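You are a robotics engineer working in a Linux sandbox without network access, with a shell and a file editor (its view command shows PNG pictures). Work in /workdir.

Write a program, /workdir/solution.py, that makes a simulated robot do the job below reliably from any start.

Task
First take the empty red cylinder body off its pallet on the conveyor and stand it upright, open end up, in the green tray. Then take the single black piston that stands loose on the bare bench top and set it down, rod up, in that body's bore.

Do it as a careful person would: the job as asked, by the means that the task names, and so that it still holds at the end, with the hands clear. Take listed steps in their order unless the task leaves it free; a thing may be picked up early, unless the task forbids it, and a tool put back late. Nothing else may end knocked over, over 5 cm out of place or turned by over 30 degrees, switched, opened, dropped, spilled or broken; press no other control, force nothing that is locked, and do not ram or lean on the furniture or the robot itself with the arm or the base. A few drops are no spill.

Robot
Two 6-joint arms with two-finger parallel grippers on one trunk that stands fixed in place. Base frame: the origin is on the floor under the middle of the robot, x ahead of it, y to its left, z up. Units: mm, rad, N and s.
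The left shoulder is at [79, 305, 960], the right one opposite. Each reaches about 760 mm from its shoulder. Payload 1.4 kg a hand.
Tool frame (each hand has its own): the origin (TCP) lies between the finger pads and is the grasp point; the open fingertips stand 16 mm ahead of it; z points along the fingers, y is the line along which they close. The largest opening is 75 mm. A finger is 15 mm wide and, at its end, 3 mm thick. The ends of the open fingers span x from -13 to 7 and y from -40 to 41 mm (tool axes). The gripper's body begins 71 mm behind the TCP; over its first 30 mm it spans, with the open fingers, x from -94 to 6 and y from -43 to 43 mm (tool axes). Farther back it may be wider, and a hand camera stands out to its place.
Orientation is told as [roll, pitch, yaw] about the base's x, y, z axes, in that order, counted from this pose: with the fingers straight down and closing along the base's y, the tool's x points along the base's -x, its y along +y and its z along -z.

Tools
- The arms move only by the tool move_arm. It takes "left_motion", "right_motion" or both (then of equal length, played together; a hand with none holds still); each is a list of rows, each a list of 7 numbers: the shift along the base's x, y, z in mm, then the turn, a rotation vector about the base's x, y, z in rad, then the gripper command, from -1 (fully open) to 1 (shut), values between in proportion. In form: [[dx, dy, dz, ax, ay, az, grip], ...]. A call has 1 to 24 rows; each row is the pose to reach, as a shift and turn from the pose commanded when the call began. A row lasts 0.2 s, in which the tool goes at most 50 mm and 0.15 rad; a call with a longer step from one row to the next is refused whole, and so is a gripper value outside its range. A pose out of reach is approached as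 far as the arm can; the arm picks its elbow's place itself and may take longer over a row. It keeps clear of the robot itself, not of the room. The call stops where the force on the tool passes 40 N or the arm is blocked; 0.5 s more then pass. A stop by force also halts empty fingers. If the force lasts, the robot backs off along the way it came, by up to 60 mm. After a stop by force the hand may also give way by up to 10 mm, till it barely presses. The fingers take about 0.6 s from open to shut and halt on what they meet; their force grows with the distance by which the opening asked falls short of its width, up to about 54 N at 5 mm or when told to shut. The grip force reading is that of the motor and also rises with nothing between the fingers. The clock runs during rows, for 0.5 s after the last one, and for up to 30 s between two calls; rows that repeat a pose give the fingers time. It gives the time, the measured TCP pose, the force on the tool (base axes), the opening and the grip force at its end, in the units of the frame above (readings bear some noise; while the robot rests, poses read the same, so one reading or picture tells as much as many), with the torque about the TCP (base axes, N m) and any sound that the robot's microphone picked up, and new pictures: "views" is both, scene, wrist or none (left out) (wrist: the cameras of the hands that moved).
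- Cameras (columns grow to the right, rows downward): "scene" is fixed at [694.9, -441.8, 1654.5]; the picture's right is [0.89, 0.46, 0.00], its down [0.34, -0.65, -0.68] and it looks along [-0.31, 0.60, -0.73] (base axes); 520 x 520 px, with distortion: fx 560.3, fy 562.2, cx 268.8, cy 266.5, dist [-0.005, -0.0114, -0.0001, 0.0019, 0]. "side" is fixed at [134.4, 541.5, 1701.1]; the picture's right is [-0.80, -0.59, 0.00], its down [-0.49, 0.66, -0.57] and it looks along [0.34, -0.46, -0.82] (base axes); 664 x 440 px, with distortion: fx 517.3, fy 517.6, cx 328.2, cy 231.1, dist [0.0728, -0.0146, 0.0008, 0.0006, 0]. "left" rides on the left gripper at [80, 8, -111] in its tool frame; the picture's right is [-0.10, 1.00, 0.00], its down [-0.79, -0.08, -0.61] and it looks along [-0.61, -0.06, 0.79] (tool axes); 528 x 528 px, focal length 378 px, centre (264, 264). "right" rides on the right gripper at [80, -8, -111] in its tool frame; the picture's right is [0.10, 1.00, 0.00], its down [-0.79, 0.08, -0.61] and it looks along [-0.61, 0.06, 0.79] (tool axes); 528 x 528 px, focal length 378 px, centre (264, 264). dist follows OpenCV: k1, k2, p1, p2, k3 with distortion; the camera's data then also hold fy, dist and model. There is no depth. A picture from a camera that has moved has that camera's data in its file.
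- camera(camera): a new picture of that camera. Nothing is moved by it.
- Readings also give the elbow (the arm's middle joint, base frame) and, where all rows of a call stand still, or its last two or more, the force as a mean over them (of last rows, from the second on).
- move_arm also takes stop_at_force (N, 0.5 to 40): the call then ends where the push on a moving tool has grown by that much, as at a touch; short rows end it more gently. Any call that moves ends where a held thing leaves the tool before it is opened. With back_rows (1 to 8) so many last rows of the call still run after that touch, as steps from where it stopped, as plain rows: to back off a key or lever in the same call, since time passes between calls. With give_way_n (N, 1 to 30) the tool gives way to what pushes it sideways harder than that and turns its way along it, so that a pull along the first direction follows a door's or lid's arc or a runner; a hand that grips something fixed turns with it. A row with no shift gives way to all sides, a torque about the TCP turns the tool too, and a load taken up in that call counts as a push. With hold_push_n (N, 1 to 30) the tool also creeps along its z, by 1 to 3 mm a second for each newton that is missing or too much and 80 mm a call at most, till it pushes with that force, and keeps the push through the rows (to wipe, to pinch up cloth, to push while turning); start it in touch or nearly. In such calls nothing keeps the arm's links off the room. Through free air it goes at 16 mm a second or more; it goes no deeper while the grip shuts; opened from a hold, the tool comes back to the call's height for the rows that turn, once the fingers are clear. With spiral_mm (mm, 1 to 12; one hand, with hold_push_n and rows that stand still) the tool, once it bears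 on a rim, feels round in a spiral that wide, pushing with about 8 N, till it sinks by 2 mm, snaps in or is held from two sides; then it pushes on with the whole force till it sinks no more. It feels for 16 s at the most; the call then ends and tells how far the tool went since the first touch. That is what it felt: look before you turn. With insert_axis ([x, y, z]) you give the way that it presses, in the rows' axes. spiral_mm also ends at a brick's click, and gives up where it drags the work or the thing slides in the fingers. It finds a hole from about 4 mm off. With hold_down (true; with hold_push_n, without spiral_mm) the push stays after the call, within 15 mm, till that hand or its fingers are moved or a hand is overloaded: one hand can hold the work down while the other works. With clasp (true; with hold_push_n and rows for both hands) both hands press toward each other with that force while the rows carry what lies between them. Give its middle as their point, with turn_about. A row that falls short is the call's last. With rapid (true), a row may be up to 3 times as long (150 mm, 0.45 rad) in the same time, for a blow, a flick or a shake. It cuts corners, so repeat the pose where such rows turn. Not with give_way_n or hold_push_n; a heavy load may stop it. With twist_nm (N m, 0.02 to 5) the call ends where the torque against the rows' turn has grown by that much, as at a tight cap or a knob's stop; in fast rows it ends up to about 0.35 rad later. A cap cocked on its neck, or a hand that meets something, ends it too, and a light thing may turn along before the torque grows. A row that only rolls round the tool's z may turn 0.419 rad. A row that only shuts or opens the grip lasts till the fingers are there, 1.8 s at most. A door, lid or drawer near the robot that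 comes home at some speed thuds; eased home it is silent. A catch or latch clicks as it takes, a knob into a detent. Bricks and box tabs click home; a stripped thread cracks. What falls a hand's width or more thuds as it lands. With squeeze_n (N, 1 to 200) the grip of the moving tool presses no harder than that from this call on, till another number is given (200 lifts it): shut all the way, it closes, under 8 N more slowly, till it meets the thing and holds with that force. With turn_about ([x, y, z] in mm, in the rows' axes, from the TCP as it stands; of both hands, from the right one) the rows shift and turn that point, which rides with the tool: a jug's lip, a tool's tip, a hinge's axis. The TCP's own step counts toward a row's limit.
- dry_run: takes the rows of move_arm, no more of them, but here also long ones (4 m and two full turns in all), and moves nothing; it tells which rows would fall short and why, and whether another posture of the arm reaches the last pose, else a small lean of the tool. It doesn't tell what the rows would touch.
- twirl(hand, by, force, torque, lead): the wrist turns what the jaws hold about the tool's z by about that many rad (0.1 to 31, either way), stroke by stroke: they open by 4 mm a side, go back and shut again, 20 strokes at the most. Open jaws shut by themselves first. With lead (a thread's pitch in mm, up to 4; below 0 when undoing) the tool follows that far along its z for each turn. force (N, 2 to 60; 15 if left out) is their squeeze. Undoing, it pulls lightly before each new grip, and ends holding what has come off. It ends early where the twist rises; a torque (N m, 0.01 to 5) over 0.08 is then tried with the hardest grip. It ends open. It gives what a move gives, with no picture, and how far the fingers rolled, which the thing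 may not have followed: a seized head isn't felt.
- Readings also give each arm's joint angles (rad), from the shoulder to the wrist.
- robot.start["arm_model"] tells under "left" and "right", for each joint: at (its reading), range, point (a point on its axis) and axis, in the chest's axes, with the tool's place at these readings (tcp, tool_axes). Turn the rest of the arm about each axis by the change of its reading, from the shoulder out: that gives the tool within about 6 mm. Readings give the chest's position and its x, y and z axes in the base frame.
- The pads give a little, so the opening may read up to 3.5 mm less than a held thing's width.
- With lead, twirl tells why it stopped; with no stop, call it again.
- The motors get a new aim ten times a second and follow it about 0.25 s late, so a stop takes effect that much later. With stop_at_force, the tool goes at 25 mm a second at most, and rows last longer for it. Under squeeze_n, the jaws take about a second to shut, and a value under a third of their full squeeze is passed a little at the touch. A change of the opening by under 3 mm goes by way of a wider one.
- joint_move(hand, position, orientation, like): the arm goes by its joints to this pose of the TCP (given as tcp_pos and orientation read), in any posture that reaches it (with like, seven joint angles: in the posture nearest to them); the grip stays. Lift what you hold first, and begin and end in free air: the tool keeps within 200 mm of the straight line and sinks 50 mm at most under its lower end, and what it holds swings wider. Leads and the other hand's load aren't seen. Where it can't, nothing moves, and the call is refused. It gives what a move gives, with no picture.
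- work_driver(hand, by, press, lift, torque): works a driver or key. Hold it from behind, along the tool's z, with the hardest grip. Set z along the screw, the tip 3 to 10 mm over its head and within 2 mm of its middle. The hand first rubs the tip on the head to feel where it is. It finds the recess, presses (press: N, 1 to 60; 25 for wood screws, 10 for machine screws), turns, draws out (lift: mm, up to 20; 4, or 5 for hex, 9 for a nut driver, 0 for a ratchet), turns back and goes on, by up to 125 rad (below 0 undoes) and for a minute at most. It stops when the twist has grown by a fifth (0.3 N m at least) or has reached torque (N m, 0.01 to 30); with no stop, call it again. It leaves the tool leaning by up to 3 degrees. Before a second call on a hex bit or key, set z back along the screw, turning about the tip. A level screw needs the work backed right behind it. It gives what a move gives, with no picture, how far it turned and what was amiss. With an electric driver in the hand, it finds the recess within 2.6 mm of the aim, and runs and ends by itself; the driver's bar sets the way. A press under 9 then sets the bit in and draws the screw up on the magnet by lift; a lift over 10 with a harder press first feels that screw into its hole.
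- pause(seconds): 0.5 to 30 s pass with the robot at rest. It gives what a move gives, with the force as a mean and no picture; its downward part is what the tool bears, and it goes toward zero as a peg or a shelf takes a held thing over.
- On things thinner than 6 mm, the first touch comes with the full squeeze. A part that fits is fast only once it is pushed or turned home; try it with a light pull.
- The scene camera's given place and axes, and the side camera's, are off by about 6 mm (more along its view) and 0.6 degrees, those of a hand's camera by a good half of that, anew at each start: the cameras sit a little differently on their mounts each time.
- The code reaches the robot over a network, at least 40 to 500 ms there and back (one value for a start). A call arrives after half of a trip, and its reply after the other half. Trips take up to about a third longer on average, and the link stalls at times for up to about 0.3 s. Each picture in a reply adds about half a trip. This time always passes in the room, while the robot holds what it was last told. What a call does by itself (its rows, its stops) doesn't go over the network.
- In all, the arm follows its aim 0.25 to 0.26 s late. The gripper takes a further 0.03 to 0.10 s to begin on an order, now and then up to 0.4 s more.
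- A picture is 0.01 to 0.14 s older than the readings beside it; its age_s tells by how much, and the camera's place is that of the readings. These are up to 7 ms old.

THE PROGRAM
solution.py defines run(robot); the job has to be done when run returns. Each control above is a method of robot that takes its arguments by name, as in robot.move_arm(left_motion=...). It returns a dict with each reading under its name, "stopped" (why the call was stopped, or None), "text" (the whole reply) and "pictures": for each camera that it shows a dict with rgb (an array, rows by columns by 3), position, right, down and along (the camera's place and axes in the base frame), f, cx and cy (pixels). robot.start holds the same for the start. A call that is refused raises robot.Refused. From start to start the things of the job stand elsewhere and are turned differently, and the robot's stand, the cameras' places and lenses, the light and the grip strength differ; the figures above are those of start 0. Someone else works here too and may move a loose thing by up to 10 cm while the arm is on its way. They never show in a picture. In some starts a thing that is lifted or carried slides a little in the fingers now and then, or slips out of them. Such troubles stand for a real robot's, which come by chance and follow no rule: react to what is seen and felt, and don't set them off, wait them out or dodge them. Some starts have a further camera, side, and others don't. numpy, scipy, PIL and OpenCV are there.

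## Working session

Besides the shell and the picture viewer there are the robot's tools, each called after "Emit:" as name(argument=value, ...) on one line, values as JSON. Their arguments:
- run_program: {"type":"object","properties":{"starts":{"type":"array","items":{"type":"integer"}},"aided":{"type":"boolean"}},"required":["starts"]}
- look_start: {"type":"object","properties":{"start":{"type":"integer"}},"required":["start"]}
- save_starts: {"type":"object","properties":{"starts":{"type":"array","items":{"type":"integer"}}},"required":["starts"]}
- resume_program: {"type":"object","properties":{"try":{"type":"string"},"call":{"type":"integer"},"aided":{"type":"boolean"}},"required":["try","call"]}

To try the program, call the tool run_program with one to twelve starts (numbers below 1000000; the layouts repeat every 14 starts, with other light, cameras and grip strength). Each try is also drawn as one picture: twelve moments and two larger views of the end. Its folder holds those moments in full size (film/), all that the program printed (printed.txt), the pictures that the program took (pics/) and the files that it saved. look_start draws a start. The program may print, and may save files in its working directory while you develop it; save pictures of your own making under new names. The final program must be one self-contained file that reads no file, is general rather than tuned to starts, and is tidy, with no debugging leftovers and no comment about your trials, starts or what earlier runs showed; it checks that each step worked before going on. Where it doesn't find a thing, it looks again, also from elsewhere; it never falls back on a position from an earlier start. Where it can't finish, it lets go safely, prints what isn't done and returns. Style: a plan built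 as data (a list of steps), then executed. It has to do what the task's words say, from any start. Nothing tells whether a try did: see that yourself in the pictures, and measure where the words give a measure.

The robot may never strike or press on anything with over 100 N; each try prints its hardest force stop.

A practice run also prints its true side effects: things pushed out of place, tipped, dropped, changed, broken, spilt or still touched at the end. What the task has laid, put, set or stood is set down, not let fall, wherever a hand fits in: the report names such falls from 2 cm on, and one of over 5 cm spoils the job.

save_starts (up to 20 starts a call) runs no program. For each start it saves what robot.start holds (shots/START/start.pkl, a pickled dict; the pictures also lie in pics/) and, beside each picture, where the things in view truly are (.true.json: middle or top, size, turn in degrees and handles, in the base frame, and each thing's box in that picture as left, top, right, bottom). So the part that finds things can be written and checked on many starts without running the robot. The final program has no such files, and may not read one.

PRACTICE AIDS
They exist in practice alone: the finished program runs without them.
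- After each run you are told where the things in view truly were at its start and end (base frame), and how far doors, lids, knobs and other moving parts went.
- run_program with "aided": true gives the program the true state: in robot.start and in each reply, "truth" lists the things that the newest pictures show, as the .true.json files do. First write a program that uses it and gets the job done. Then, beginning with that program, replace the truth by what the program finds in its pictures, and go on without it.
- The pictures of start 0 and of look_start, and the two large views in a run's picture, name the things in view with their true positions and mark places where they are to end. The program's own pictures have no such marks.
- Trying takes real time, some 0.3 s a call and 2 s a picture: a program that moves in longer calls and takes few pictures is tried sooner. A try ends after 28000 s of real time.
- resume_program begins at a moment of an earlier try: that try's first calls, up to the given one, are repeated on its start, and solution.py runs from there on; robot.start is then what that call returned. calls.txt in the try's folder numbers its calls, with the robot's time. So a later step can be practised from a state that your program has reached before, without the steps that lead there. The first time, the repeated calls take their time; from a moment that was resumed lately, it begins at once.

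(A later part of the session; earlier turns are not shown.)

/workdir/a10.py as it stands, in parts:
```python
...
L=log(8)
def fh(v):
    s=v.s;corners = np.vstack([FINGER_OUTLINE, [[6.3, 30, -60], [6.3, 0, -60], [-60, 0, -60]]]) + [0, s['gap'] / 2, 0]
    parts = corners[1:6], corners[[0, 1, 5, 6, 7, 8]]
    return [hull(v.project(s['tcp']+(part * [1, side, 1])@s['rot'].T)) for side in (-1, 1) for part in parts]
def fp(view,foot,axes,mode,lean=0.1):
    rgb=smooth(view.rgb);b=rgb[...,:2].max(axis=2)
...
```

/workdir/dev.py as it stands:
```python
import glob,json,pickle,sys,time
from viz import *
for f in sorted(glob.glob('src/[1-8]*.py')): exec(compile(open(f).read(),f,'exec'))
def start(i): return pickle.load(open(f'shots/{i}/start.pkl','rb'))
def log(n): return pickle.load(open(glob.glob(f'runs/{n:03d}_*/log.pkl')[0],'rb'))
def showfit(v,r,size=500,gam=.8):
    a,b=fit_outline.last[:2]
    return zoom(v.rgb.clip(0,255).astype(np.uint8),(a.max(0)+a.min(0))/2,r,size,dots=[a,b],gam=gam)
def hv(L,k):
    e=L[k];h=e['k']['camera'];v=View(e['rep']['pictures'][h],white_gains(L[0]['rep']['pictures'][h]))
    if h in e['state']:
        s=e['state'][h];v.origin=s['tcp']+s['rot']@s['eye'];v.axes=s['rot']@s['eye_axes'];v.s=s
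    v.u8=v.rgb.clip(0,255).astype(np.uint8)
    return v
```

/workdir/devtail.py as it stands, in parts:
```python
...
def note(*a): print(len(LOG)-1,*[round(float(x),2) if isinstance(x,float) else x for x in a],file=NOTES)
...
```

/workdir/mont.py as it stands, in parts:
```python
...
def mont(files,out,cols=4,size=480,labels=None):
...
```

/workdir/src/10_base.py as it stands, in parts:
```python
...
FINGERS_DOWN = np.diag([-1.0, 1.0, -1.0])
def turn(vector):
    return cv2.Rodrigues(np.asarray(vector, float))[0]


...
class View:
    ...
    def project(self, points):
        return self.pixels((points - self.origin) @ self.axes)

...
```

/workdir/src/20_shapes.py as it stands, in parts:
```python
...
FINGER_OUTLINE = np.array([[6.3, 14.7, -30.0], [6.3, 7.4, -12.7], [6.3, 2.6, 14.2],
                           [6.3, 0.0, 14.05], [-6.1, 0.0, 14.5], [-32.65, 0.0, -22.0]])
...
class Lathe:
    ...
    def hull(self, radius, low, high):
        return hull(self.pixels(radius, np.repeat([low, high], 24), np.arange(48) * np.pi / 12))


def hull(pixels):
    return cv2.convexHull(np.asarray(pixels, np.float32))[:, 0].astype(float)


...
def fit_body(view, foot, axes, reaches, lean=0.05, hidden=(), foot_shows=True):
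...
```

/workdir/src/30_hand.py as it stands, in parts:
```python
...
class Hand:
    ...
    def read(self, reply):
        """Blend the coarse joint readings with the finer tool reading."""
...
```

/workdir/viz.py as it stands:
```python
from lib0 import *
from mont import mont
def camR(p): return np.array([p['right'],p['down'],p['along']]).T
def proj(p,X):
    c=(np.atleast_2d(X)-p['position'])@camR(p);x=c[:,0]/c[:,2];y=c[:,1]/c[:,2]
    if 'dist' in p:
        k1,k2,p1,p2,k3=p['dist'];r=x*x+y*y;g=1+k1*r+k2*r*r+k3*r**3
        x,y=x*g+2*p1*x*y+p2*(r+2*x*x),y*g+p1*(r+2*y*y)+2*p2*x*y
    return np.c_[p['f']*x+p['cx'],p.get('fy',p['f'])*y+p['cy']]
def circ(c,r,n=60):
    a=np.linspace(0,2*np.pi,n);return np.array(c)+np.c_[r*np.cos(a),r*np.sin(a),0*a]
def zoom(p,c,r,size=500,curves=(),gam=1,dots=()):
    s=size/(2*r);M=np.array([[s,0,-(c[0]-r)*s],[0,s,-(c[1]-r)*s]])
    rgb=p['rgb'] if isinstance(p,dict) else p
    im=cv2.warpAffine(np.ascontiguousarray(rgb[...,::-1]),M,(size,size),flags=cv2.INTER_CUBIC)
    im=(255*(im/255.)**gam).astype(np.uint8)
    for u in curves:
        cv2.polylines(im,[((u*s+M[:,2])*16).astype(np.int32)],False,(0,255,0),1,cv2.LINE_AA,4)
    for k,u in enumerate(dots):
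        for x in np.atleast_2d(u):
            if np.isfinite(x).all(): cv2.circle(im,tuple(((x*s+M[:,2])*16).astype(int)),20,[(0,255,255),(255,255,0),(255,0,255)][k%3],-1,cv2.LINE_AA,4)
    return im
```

Emit:
run_program(starts=[2,5,0])

```text
start 2: the program ran to its end; ended at 80 s after 61 calls; force stops 0; side effects: none; picture: runs/009_start2/film.png
truly, at the start (base frame, mm): wide-bore cylinder body middle [681.0, 118.0, 972.0], turned 10.0 degrees; good tray top [417.0, -106.0, 793.0], turned 19.0 degrees; wide piston middle [469.0, -215.0, 801.0], turned 33.0 degrees; pallet body bore top [681.0, 118.0, 962.0], turned -90.0 degrees; parts tray middle [417.0, -106.0, 802.0], turned 19.0 degrees; fallen cylinder cap middle [716.0, -312.0, 795.0], turned -70.0 degrees
truly, at the end (base frame, mm): wide-bore cylinder body middle [433.0, -107.0, 806.0], turned -30.0 degrees; good tray top [418.0, -107.0, 793.0], turned 19.0 degrees; wide piston middle [432.0, -107.0, 808.0], turned 43.0 degrees; pallet body bore top [433.0, -107.0, 797.0], turned -130.0 degrees; parts tray middle [418.0, -107.0, 802.0], turned 19.0 degrees
truly, parts that move: right clamp knob turns from 0 (shut) to 90 (open) degrees: 0 at the start, 0 to 0 on the way, 0 at the end
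Done: the body stands in the tray with the piston in its bore.

start 5: the program ran to its end; ended at 36 s after 23 calls; force stops 0; side effects: none; picture: runs/009_start5/film.png
truly, at the start (base frame, mm): wide-bore cylinder body middle [731.0, 68.0, 972.0], turned 10.0 degrees; good tray top [398.0, -161.0, 793.0], turned -18.0 degrees; wide piston middle [550.0, -206.0, 801.0], turned 85.0 degrees; pallet body bore top [731.0, 68.0, 962.0], turned -90.0 degrees; parts tray middle [398.0, -161.0, 802.0], turned -18.0 degrees; fallen cylinder cap middle [766.0, -362.0, 795.0], turned -70.0 degrees; workpiece pallet middle [784.0, 100.0, 947.0], turned -90.0 degrees
truly, at the end (base frame, mm): wide-bore cylinder body middle [731.0, 68.0, 972.0], turned 10.0 degrees; good tray top [398.0, -161.0, 793.0], turned -18.0 degrees; wide piston middle [550.0, -206.0, 801.0], turned 85.0 degrees; pallet body bore top [731.0, 68.0, 962.0], turned -90.0 degrees; workpiece pallet middle [784.0, 100.0, 947.0], turned -90.0 degrees; workpiece pallet middle [958.0, 100.0, 947.0], turned -90.0 degrees; parts tray middle [398.0, -161.0, 802.0], turned -18.0 degrees; left clamp knob middle [963.0, -7.0, 805.0], turned to 0.0 degrees (shut 0.0, open 90.0); right clamp knob middle [970.0, -58.0, 805.0], turned to 0.0 degrees (shut 0.0, open 90.0)
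truly, parts that move: right clamp knob turns from 0 (shut) to 90 (open) degrees: 0 at the start, 0 to 0 on the way, 0 at the end; left clamp knob turns from 0 (shut) to 90 (open) degrees: 0 at the start, 0 to 0 on the way, 0 at the end
Could not take the body off its pallet: the body is no longer where it was.
Could not take the body off its pallet: the body is no longer where it was.
Could not take the body off its pallet: the body is no longer where it was.
Could not take the body off its pallet: the body is no longer where it was.
Not done: take the body off its pallet; stand the body in the tray; take the piston; set the piston into the bore; draw the hands clear

start 0: the program ran to its end; ended at 204 s after 95 calls; force stops 0; side effects: none; picture: runs/009_start0/film.png
truly, at the start (base frame, mm): wide-bore cylinder body middle [539.0, 282.0, 972.0], turned 55.0 degrees; good tray top [521.0, -29.0, 793.0], turned -17.0 degrees; wide piston middle [668.0, -56.0, 801.0], turned -121.0 degrees; pallet body bore top [539.0, 282.0, 962.0], turned -45.0 degrees; workpiece pallet middle [555.0, 343.0, 947.0], turned -45.0 degrees; parts tray middle [521.0, -29.0, 802.0], turned -17.0 degrees; workpiece pallet middle [677.0, 465.0, 947.0], turned -45.0 degrees
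truly, at the end (base frame, mm): wide-bore cylinder body middle [520.0, -29.0, 806.0], turned 21.0 degrees; good tray top [521.0, -29.0, 793.0], turned -17.0 degrees; wide piston middle [668.0, -56.0, 801.0], turned -121.0 degrees; pallet body bore top [520.0, -29.0, 797.0], turned -79.0 degrees; workpiece pallet middle [555.0, 343.0, 947.0], turned -45.0 degrees; parts tray middle [521.0, -29.0, 802.0], turned -17.0 degrees; fallen cylinder cap middle [868.0, 4.0, 795.0], turned -25.0 degrees; workpiece pallet middle [677.0, 465.0, 947.0], turned -45.0 degrees
truly, parts that move: left clamp knob turns from 0 (shut) to 90 (open) degrees: 0 at the start, 0 to 0 on the way, 0 at the end; right clamp knob turns from 0 (shut) to 90 (open) degrees: 0 at the start, 0 to 0 on the way, 0 at the end
Could not take the piston: the piston was not found.
Could not take the piston: the piston was not found.
Could not take the piston: the piston was not found.
Could not take the piston: the piston was not found.
Not done: take the piston; set the piston into the bore; draw the hands clear
```

```bash
cd /workdir && grep -vE " move | level " runs/009_start2/notes.txt | cut -c1-150; echo; grep -vE " level " runs/009_start5/notes.txt | head -22| cut -c1-150; echo; grep -vE " move | level " runs/009_start0/notes.txt | sed -n 10,48p | cut -c1-150
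```

```text
0 STEP find the tray, the body and the piston
0 left mount [-4.3  2.5 -0.4  0.  -0.  -0. ] 0.89
0 right mount [-1.9  1.2  8.9  0.  -0.   0. ] 0.97
0 find tray [(array([ 424.4, -107.3,  799.3]), 0.95), (array([ 633.8, -162.7,  697.9]), 0.35)]
0 find tray [(array([ 424.4, -101.8,  792.1]), 0.93), (array([ 771.1, -170. ,  684.4]), 0.5)]
0 find body [(array([674. , 111.5, 951.1]), 0.9)]
0 find body [(array([681.4, 122.6, 967.1]), 0.76), (array([ 275.3,  -48.1, 1412.8]), 0.35), (array([ 1100.5, -1793.6,   219. ]), 0.32)]
0 find piston [(array([ 473.9, -215.8,  798.7]), 0.99), (array([681.3, -88.2, 799.4]), 0.0), (array([594.1, 198.9, 799. ]), 0.0)]
0 find piston [(array([ 473.7, -206. ,  798.8]), 0.97), (array([543. , 193.8, 799. ]), 0.0), (array([448.5, 178. , 799.3]), 0.0)]
0 STEP take the body off its pallet
3 find body [(array([684.8, 108.7, 965. ]), 0.91), (array([1776. ,  356.6,  312.1]), 0.14)]
5 follow body [1.1 6.2 3.9] 0.86
5 miss [-20.4  -1.6  23.6]
7 follow body [0.2 0.2 0.3] 0.94
7 miss [-8.1  0.7 13.8]
9 follow body [-0.   0.4  0.7] 0.86
9 miss [-0.4 -0.3  1.6]
13 held [15.7 -0.  19. ] [-49.8   0.5] 0.9 change [ 0.8 -0.5 -1.4]
13 STEP stand the body in the tray
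15 find tray [(array([ 404.8, -110.6,  794. ]), 0.82), (array([ 689.1, -126.4,  788.9]), 0.46)]
15 held [12.3 -0.8 29.9] [-51.7  -0.2] 0.68 change [-3.4 -0.8 10.9]
17 tray overlap 0.84
17 held [15.9  0.2 18.5] [-49.9  -0.2] 0.9 change [  3.6   0.9 -11.4]
19 tray overlap 0.86
19 held [16.5  0.1 17.7] [-49.9  -0.4] 0.94 change [ 0.5 -0.1 -0.8]
21 tray overlap 0.8
27 find body [(array([ 421.9, -112.9,  797.4]), 0.93)]
27 find tray [(array([ 414.1, -106.8,  794.6]), 0.83), (array([ 718.8, -120.2,  781.1]), 0.48)]
27 STEP take the piston
30 find piston [(array([ 471.5, -210.3,  787.9]), 0.98), (array([ 427.7, -101.7,  806.9]), 0.0)]
32 follow piston [2.7 1.3 3. ] 1.0
32 miss [-23.2  -4.1  24.1]
34 follow piston [-0.1 -2.6  0.4] 1.0
34 miss [-9.6 -0.1 10.7]
36 follow piston [0.1 0.4 0.2] 1.0
36 miss [-1.5 -1.8 -1.4]
38 follow piston [-0.7  2.  -0.1] 1.0
38 miss [ 0.8 -1.3 -0. ]
41 held [ 8.3  0.1 24.4] [-30.1  -0. ] 0.97 change [ 0.9 -1.3  0.6]
41 STEP set the piston into the bore
43 find body [(array([ 420.4, -104.7,  793.7]), 0.97)]
43 held [ 8.8  0.1 23.7] [-31.1  -0.6] 0.97 change [ 0.5  0.1 -0.7]
45 follow body [0.1 0.5 0. ] 0.79
45 REL [-14, 0, 16] [-13.1  -1.2  15.4] drag [0. 0. 0.]
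47 follow body [-0.9 -0.3  0.8] 0.87
47 REL [-8, 0, 9] [-7.2  1.2  8.7] drag [0. 0. 0.]
49 follow body [ 1.  -1.5 -0.3] 0.9
49 REL [-3.5, 0, 4.5] [-3.4  0.3  4.5] drag [0. 0. 0.]
51 follow body [-0.2 -0.3  0.4] 0.91
51 REL [1, 0, 0] [ 1.5  0.1 -0.1] drag [-0.2 -0.1  0.4]
53 follow body [2.4 0.8 0.3] 0.95
53 REL [3, 0, -5] [ 1.3 -0.3 -4.3] drag [ 2.3 -0.4  0.7]
55 follow body [-0.7  0.7 -0.2] 0.85
55 REL [2, 0, -12] [ 1.   0.  -9.8] drag [2.1 0.5 0.5]
60 find body [(array([ 433.1, -103.6,  794.5]), 0.98)]
60 STEP draw the hands clear

0 STEP find the tray, the body and the piston
0 left mount [-0.  -0.8 -1.5 -0.  -0.   0. ] 0.94
0 right mount [-2.6  0.7 -2.6  0.   0.   0. ] 0.96
0 find tray [(array([ 420.4, -153.2,  794.5]), 0.96), (array([ 424.3, -362.2,  159.4]), 0.63)]
0 find tray [(array([ 398.5, -141.7,  800.7]), 0.94), (array([ 719.4, -484.7,  812.2]), 0.3), (array([ 725.6, -266.1,  694.3]), 0.29)]
0 find body [(array([739.9,  75.3, 951.4]), 0.92)]
0 find body [(array([728.9,  64.6, 950.9]), 0.9), (array([ 689.6, -946.4,  863.1]), 0.65), (array([ 713.8,  -23.8, 1285.4]), 0.28)]
0 find piston [(array([ 568.7, -198.4,  794. ]), 0.99), (array([638.7,  83.9, 794.3]), 0.0), (array([ 332.8, -376.9,  794.6]), 0.0)]
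0 find piston [(array([ 546.4, -194.6,  794.1]), 0.99), (array([751.1, -95.7, 795.3]), 0.0), (array([ 863.4, -118.8,  794.5]), 0.0)]
0 STEP take the body off its pallet
1 right move [ 330.1 -374.9 1039.9] tilt 20 err [-1.4 -0.9  1.5] [ -1.  -7.  12. -11.  -5.   2.] [-1. -1.  1. -1. -1. -1.] gap 75.0
2 left move [ 641.1  108.  1021.2] tilt 51 err [-2.1  1.1 -0.8] [  7.   3. -18.   5.   4.  -4.] [ 1. -1.  1. -1. -1. -1.] gap 75.0
3 find body [(array([733.9,  62.9, 962.8]), 1.0), (array([1145.1,  168.7,  650.9]), 0.27), (array([1380.2,  262.8,  588.1]), 0.17)]
4 left move [ 706.7   70.1 1009.2] tilt 65 err [-0.6  0.2  0.7] [  5.  12.  -5. -10.   5.  -5.] [ 1.  1. -1. -1.  1. -1.] gap 75.0
5 follow body [-0.5  4.7  2.1] 0.55
5 SETBACK the body is no longer where it was
6 left move [ 706.1   70.3 1054.9] tilt 66 err [ 0.1 -2.2  0.1] [ 1.  1. 10. -2.  2. -4.] [ 0.  1. -1.  1.  0.  0.] gap 75.0
6 STEP take the body off its pallet
7 left move [ 635.7   95.3 1033.7] tilt 49 err [ 0.8  0.2 -6.5] [ -2.  -9. -13.   9.   1.   3.] [-1. -1.  1. -1. -1.  1.] gap 75.0
8 find body [(array([733.2,  64.9, 959.6]), 0.98), (array([1533.5,  284.6,  455.7]), 0.17)]
9 left move [ 708.5   72.5 1009.2] tilt 65 err [-0.3  1.6  1. ] [-1. 14. -9. -6.  2. -5.] [ 0.  1. -1. -1.  1. -1.] gap 75.0
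10 follow body [-1.4  4.3  2.2] 0.52

0 STEP take the body off its pallet
3 find body [(array([541.4, 279. , 957. ]), 0.94)]
5 follow body [1.2 1.9 2. ] 0.97
5 miss [-21.2  -1.   24.7]
7 follow body [ 0.  -0.5 -0.3] 0.96
7 miss [-8.   1.6 11.1]
9 follow body [-0.4 -2.3  0.4] 0.96
9 miss [2.1 1.5 4.2]
11 follow body [-0.1 -0.6  0. ] 0.93
11 miss [1.9 1.1 1.3]
15 held [10.  -0.3 23.4] [-26.5   0.5] 0.88 change [-0.4  0.9 -0.5]
15 STEP stand the body in the tray
17 find tray [(array([517.1, -25.6, 793.6]), 0.8)]
17 held [ 9.  -0.2 24.9] [-24.7   0.4] 0.78 change [-0.9  0.1  1.5]
19 tray overlap 0.98
19 held [ 9.4 -0.4 24.3] [-24.8   0.8] 0.73 change [ 0.4 -0.1 -0.6]
21 tray overlap 0.95
21 held [ 8.9 -0.4 25. ] [-24.5   0.8] 0.73 change [-0.5 -0.1  0.6]
23 tray overlap 0.91
30 find body [(array([522.9, -34.9, 796.4]), 0.94)]
30 find tray [(array([517.6, -26.5, 794.6]), 0.83)]
30 STEP take the piston
33 find piston []
35 find piston [(array([666.7, -57.6, 794.4]), 0.87), (array([811.3, 121.3, 794.4]), 0.0), (array([713. , -65.9, 794.4]), 0.0)]
36 find piston [(array([668.6, -49. , 794.4]), 0.9), (array([748.8,  91.3, 794.8]), 0.65), (array([531.7, -36.1, 794.3]), 0.55)]
38 find piston [(array([533.5, -19.1, 804.3]), 0.0)]
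40 find piston []
42 find piston [(array([510. , -39.4, 829. ]), 0.0)]
44 find piston []
46 find piston []
46 SETBACK the piston was not found
47 STEP take the piston
49 find piston [(array([531.3, -19.5, 805.4]), 0.0)]
51 find piston [(array([666.7, -57.7, 794.4]), 0.87), (array([814.2, 125.7, 794.4]), 0.69), (array([516.3, -22.8, 794.5]), 0.0)]
52 find piston [(array([668.7, -49. , 794.4]), 0.89), (array([748.3,  89.9, 794.9]), 0.65), (array([531.7, -36. , 794.3]), 0.56)]
54 find piston [(array([538.9,  -9.6, 790.6]), 0.0)]
56 find piston []
58 find piston [(array([509.2, -41. , 830.4]), 0.0)]
60 find piston []
```

View /workdir/runs/009_start2/film.png

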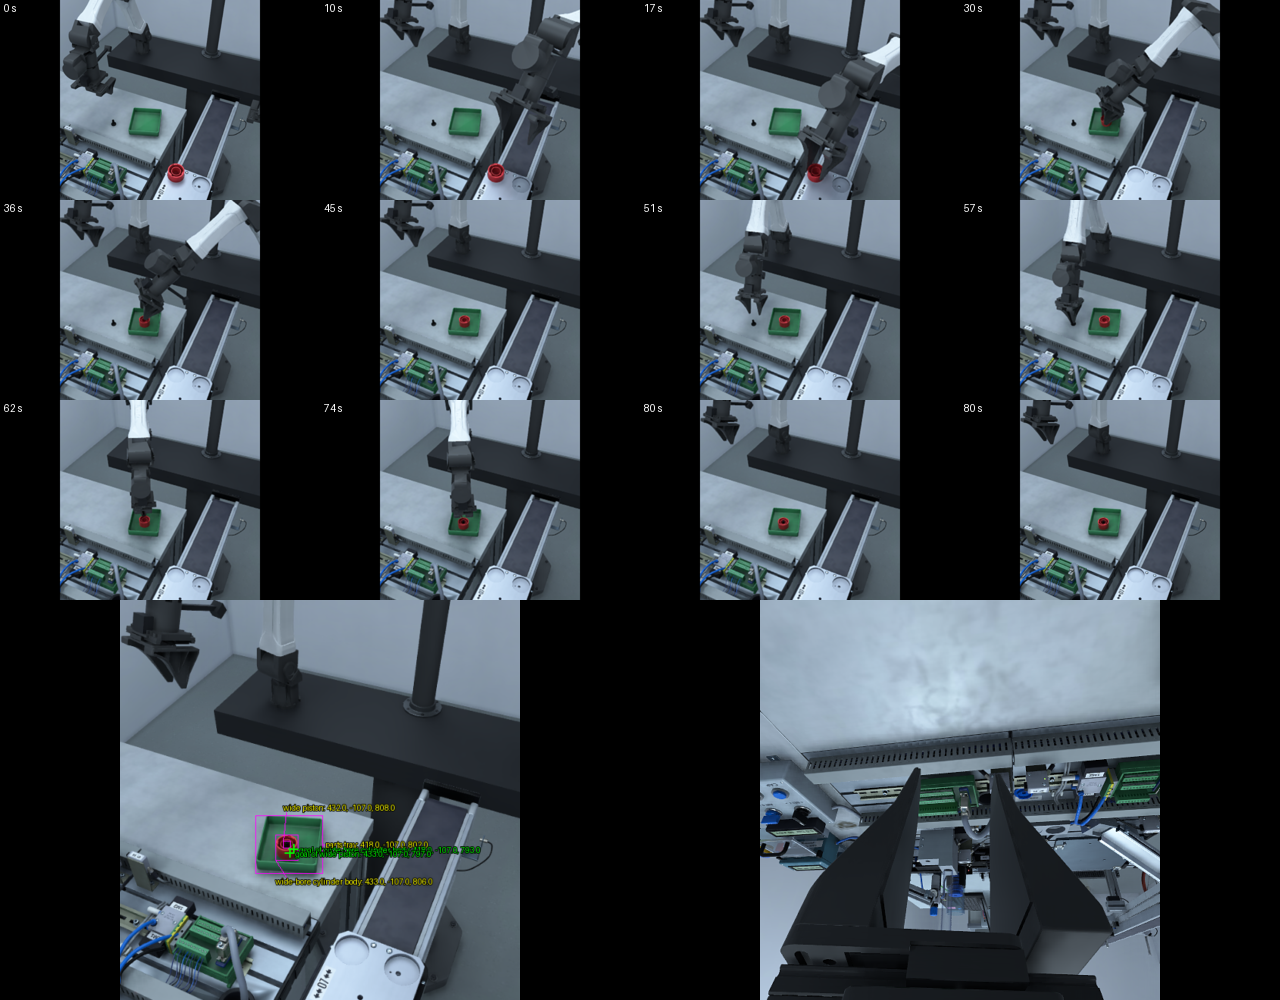

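```bash
cd /workdir && python3 - <<'EOF'
s=open('dev.py').read()
s=s.replace("def log(n): return pickle.load(open(glob.glob(f'runs/{n:03d}_*/log.pkl')[0],'rb'))","def log(n,s='*'): return pickle.load(open(glob.glob(f'runs/{n:03d}_start{s}/log.pkl')[0],'rb'))\ndef note(*a): pass\nnp.set_printoptions(precision=1,suppress=True,linewidth=200)")
s+='''def fh(v):
    s=v.s;corners = np.vstack([FINGER_OUTLINE, [[6.3, 30, -60], [6.3, 0, -60], [-60, 0, -60]]]) + [0, s['gap'] / 2, 0]
    parts = corners[1:6], corners[[0, 1, 5, 6, 7, 8]]
    return [hull(v.project(s['tcp']+(part * [1, side, 1])@s['rot'].T)) for side in (-1, 1) for part in parts]
'''
open('dev.py','w').write(s)
EOF
cat > pv.py <<'EOF'
# pv.py run:start:call[:zoomradius] ...
from dev import *
ims=[];lab=[];C={}
for a in sys.argv[1:]:
    n,s,k,*r=a.split(':');L=C.get((n,s)) or C.setdefault((n,s),log(int(n),s))
    v=hv(L,int(k))
    if r: ims.append(zoom(v.u8,v.project(v.s['tcp']+v.s['rot']@np.array([5,0,22.])) if len(r)==1 else np.array(r[1:],float),int(r[0]),500,gam=0.7))
    else: ims.append(v.u8[...,::-1].copy())
    lab.append(a)
mont(ims,'v/pv.png',min(3,len(ims)) if len(ims)!=4 else 2,500,lab)
EOF
python3 pv.py 9:2:55:90 9:2:57:90 9:2:15 9:5:5 9:0:33 9:0:38; grep -E "^(54|56|58|59) " runs/009_start2/notes.txt
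```

```text
54 right move [ 427.2 -103.2  829.6] tilt 9 err [0.6 1.  2.7] [ 5. 13. 10. -8.  6.  1.] [ 1.  1.  1. -1.  1. -1.] gap 6.5
58 right move [ 427.4 -102.6  858.2] tilt 8 err [-0.8 -1.7 -1.5] [  1. -15.  -7.   3.  -0.   4.] [-1. -1. -1.  1. -1.  1.] gap 11.5
59 right move [ 396.9 -118.7  869.8] tilt 14 err [-0.5  1.   0.7] [  2. -10.   4.  -3.   3.  -3.] [ 1. -1.  1. -1.  1. -1.] gap 35.6
```

View /workdir/v/pv.png

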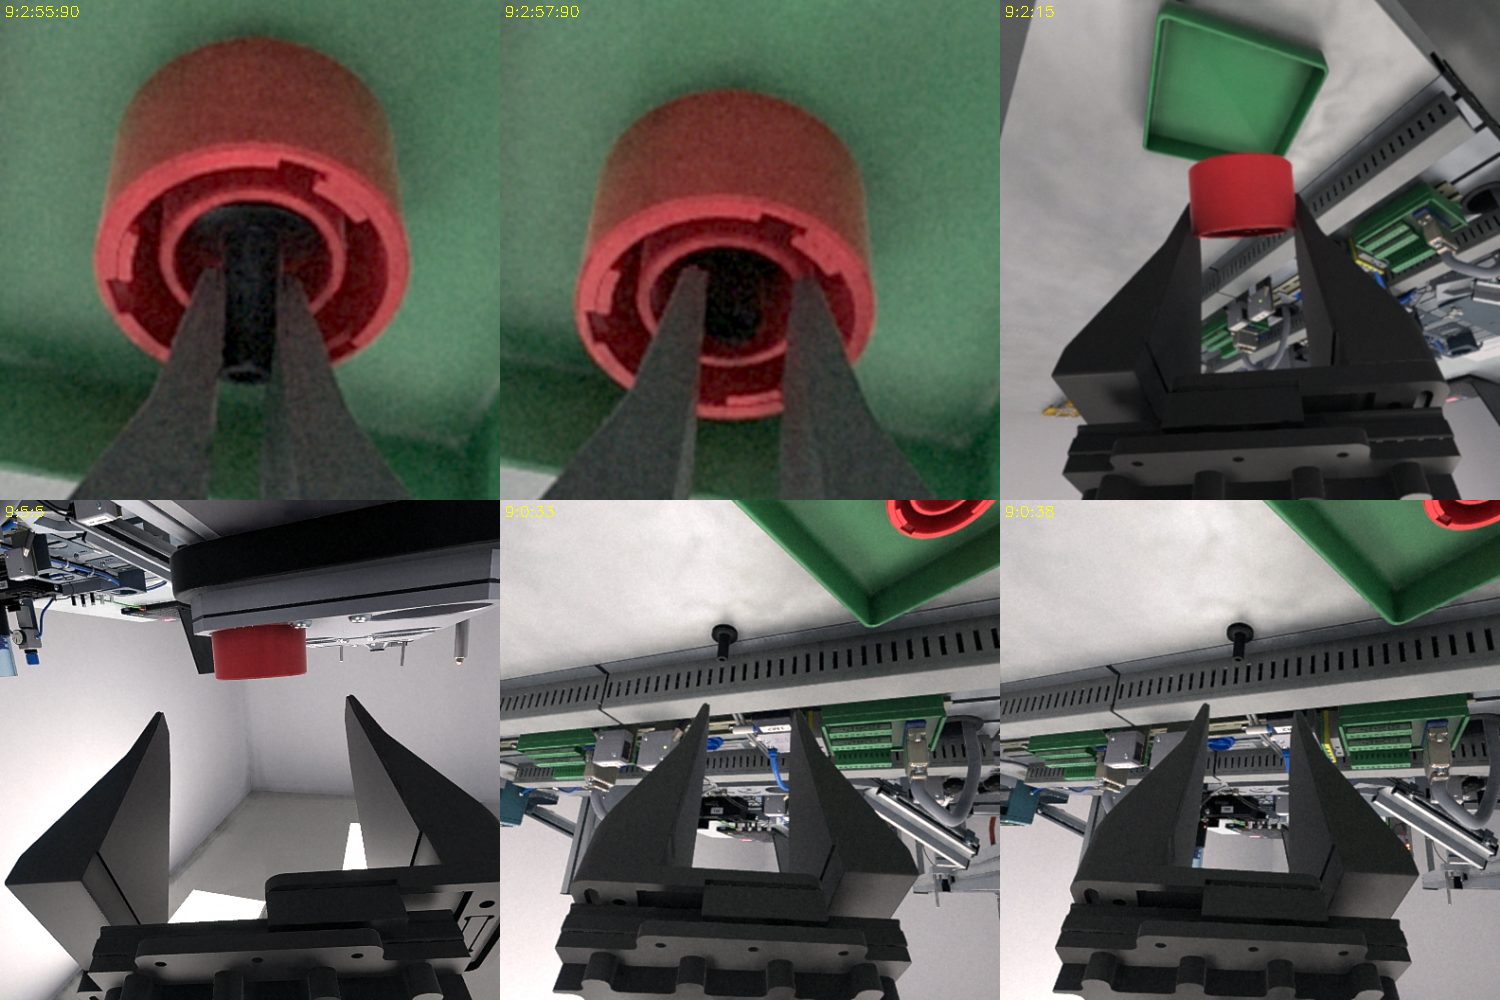

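```bash
cd /workdir && grep -E "^(4[3-9]|5[0-9]) .*level" runs/009_start2/notes.txt; cat > a12.py <<'EOF'
from dev import *
ims=[]
L=log(9,2)
for k in (50,52,54,56): print(k,L[k]['rep']['right_force'],L[k]['rep']['right_tcp_pos'],L[k]['rep']['right_torque'])
for k in (13,15,17):
    v=hv(L,k);s=v.s
    b=fit_body(v,s['tcp']+s['rot']@[15.7,0,19],s['rot']@FINGERS_DOWN@turn([0,np.radians(49.8),0]),[16,12,8,4,2,2],0.1,fh(v));print((b.foot-s['tcp'])@s['rot'],b.support)
    ims.append(showfit(v,70,500,.7))
L=log(9,5)
for k,f in ((5,[733.9,62.9,962.8]),(10,[733.2,64.9,959.6])):
    v=hv(L,k);b=fit_body(v,np.array(f),np.eye(3),[16,8,4,2,2],0.02,fh(v),False);print(b.foot,b.support);ims.append(showfit(v,70,500,.7))
L=log(9,0);v=hv(L,19);s=v.s
b=fit_body(v,s['tcp']+s['rot']@[10,0,23.4],s['rot']@FINGERS_DOWN@turn([0,np.radians(26),0]),[16,12,8,4,2,2],0.1,fh(v));print((b.foot-s['tcp'])@s['rot'],b.support);ims.append(showfit(v,70,500,.7))
mont(ims,'v/pv.png',3,500)
EOF
python3 a12.py
```

```text
43 right level [ 0.2 -0.1] skew [ 1.5  1.4 -0.6] foot [ 420.7 -105.   793.7] 0.97
45 right level [-0.1 -0.7] skew [ 1.8  1.6 -0.2] foot [ 420.8 -104.9  793.7] 0.79
47 right level [0.8 1. ] skew [ 1.6  1.3 -0.4] foot [ 420.1 -104.9  794.6] 0.87
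49 right level [0.5 0.5] skew [ 1.5  1.1 -0.5] foot [ 421.3 -106.3  794.3] 0.9
51 right level [0.5 0.7] skew [ 1.4  1.  -0.6] foot [ 421.1 -106.4  794.6] 0.91
53 right level [0.3 0.4] skew [ 1.4  0.9 -0.6] foot [ 423.5 -105.5  795. ] 0.95
55 right level [0.5 0.1] skew [ 1.4  0.8 -0.6] foot [ 422.9 -104.8  794.7] 0.85
50 [-4.6, -1.3, -0.3] [426.4, -103.6, 841.9] [-0.01, -0.01, 0.01]
52 [-3.7, -1.4, 0.5] [428.8, -103.2, 838.0] [-0.01, 0.0, 0.02]
54 [0.9, 0.0, 3.0] [427.8, -102.2, 832.3] [-0.05, 0.07, -0.02]
56 [-0.9, -1.1, 1.8] [427.4, -102.6, 833.2] [0.0, 0.03, 0.03]
[15.7 -0.  19. ] 0.8979591836734694
[12.4 -0.8 29.8] 0.6792452830188679
[15.9  0.2 18.5] 0.8958333333333334
[730.6  66.1 961.9] 0.5454545454545454
[731.6  68.2 961.9] 0.5227272727272727
[ 9.4 -0.4 24.3] 0.7314814814814815
```

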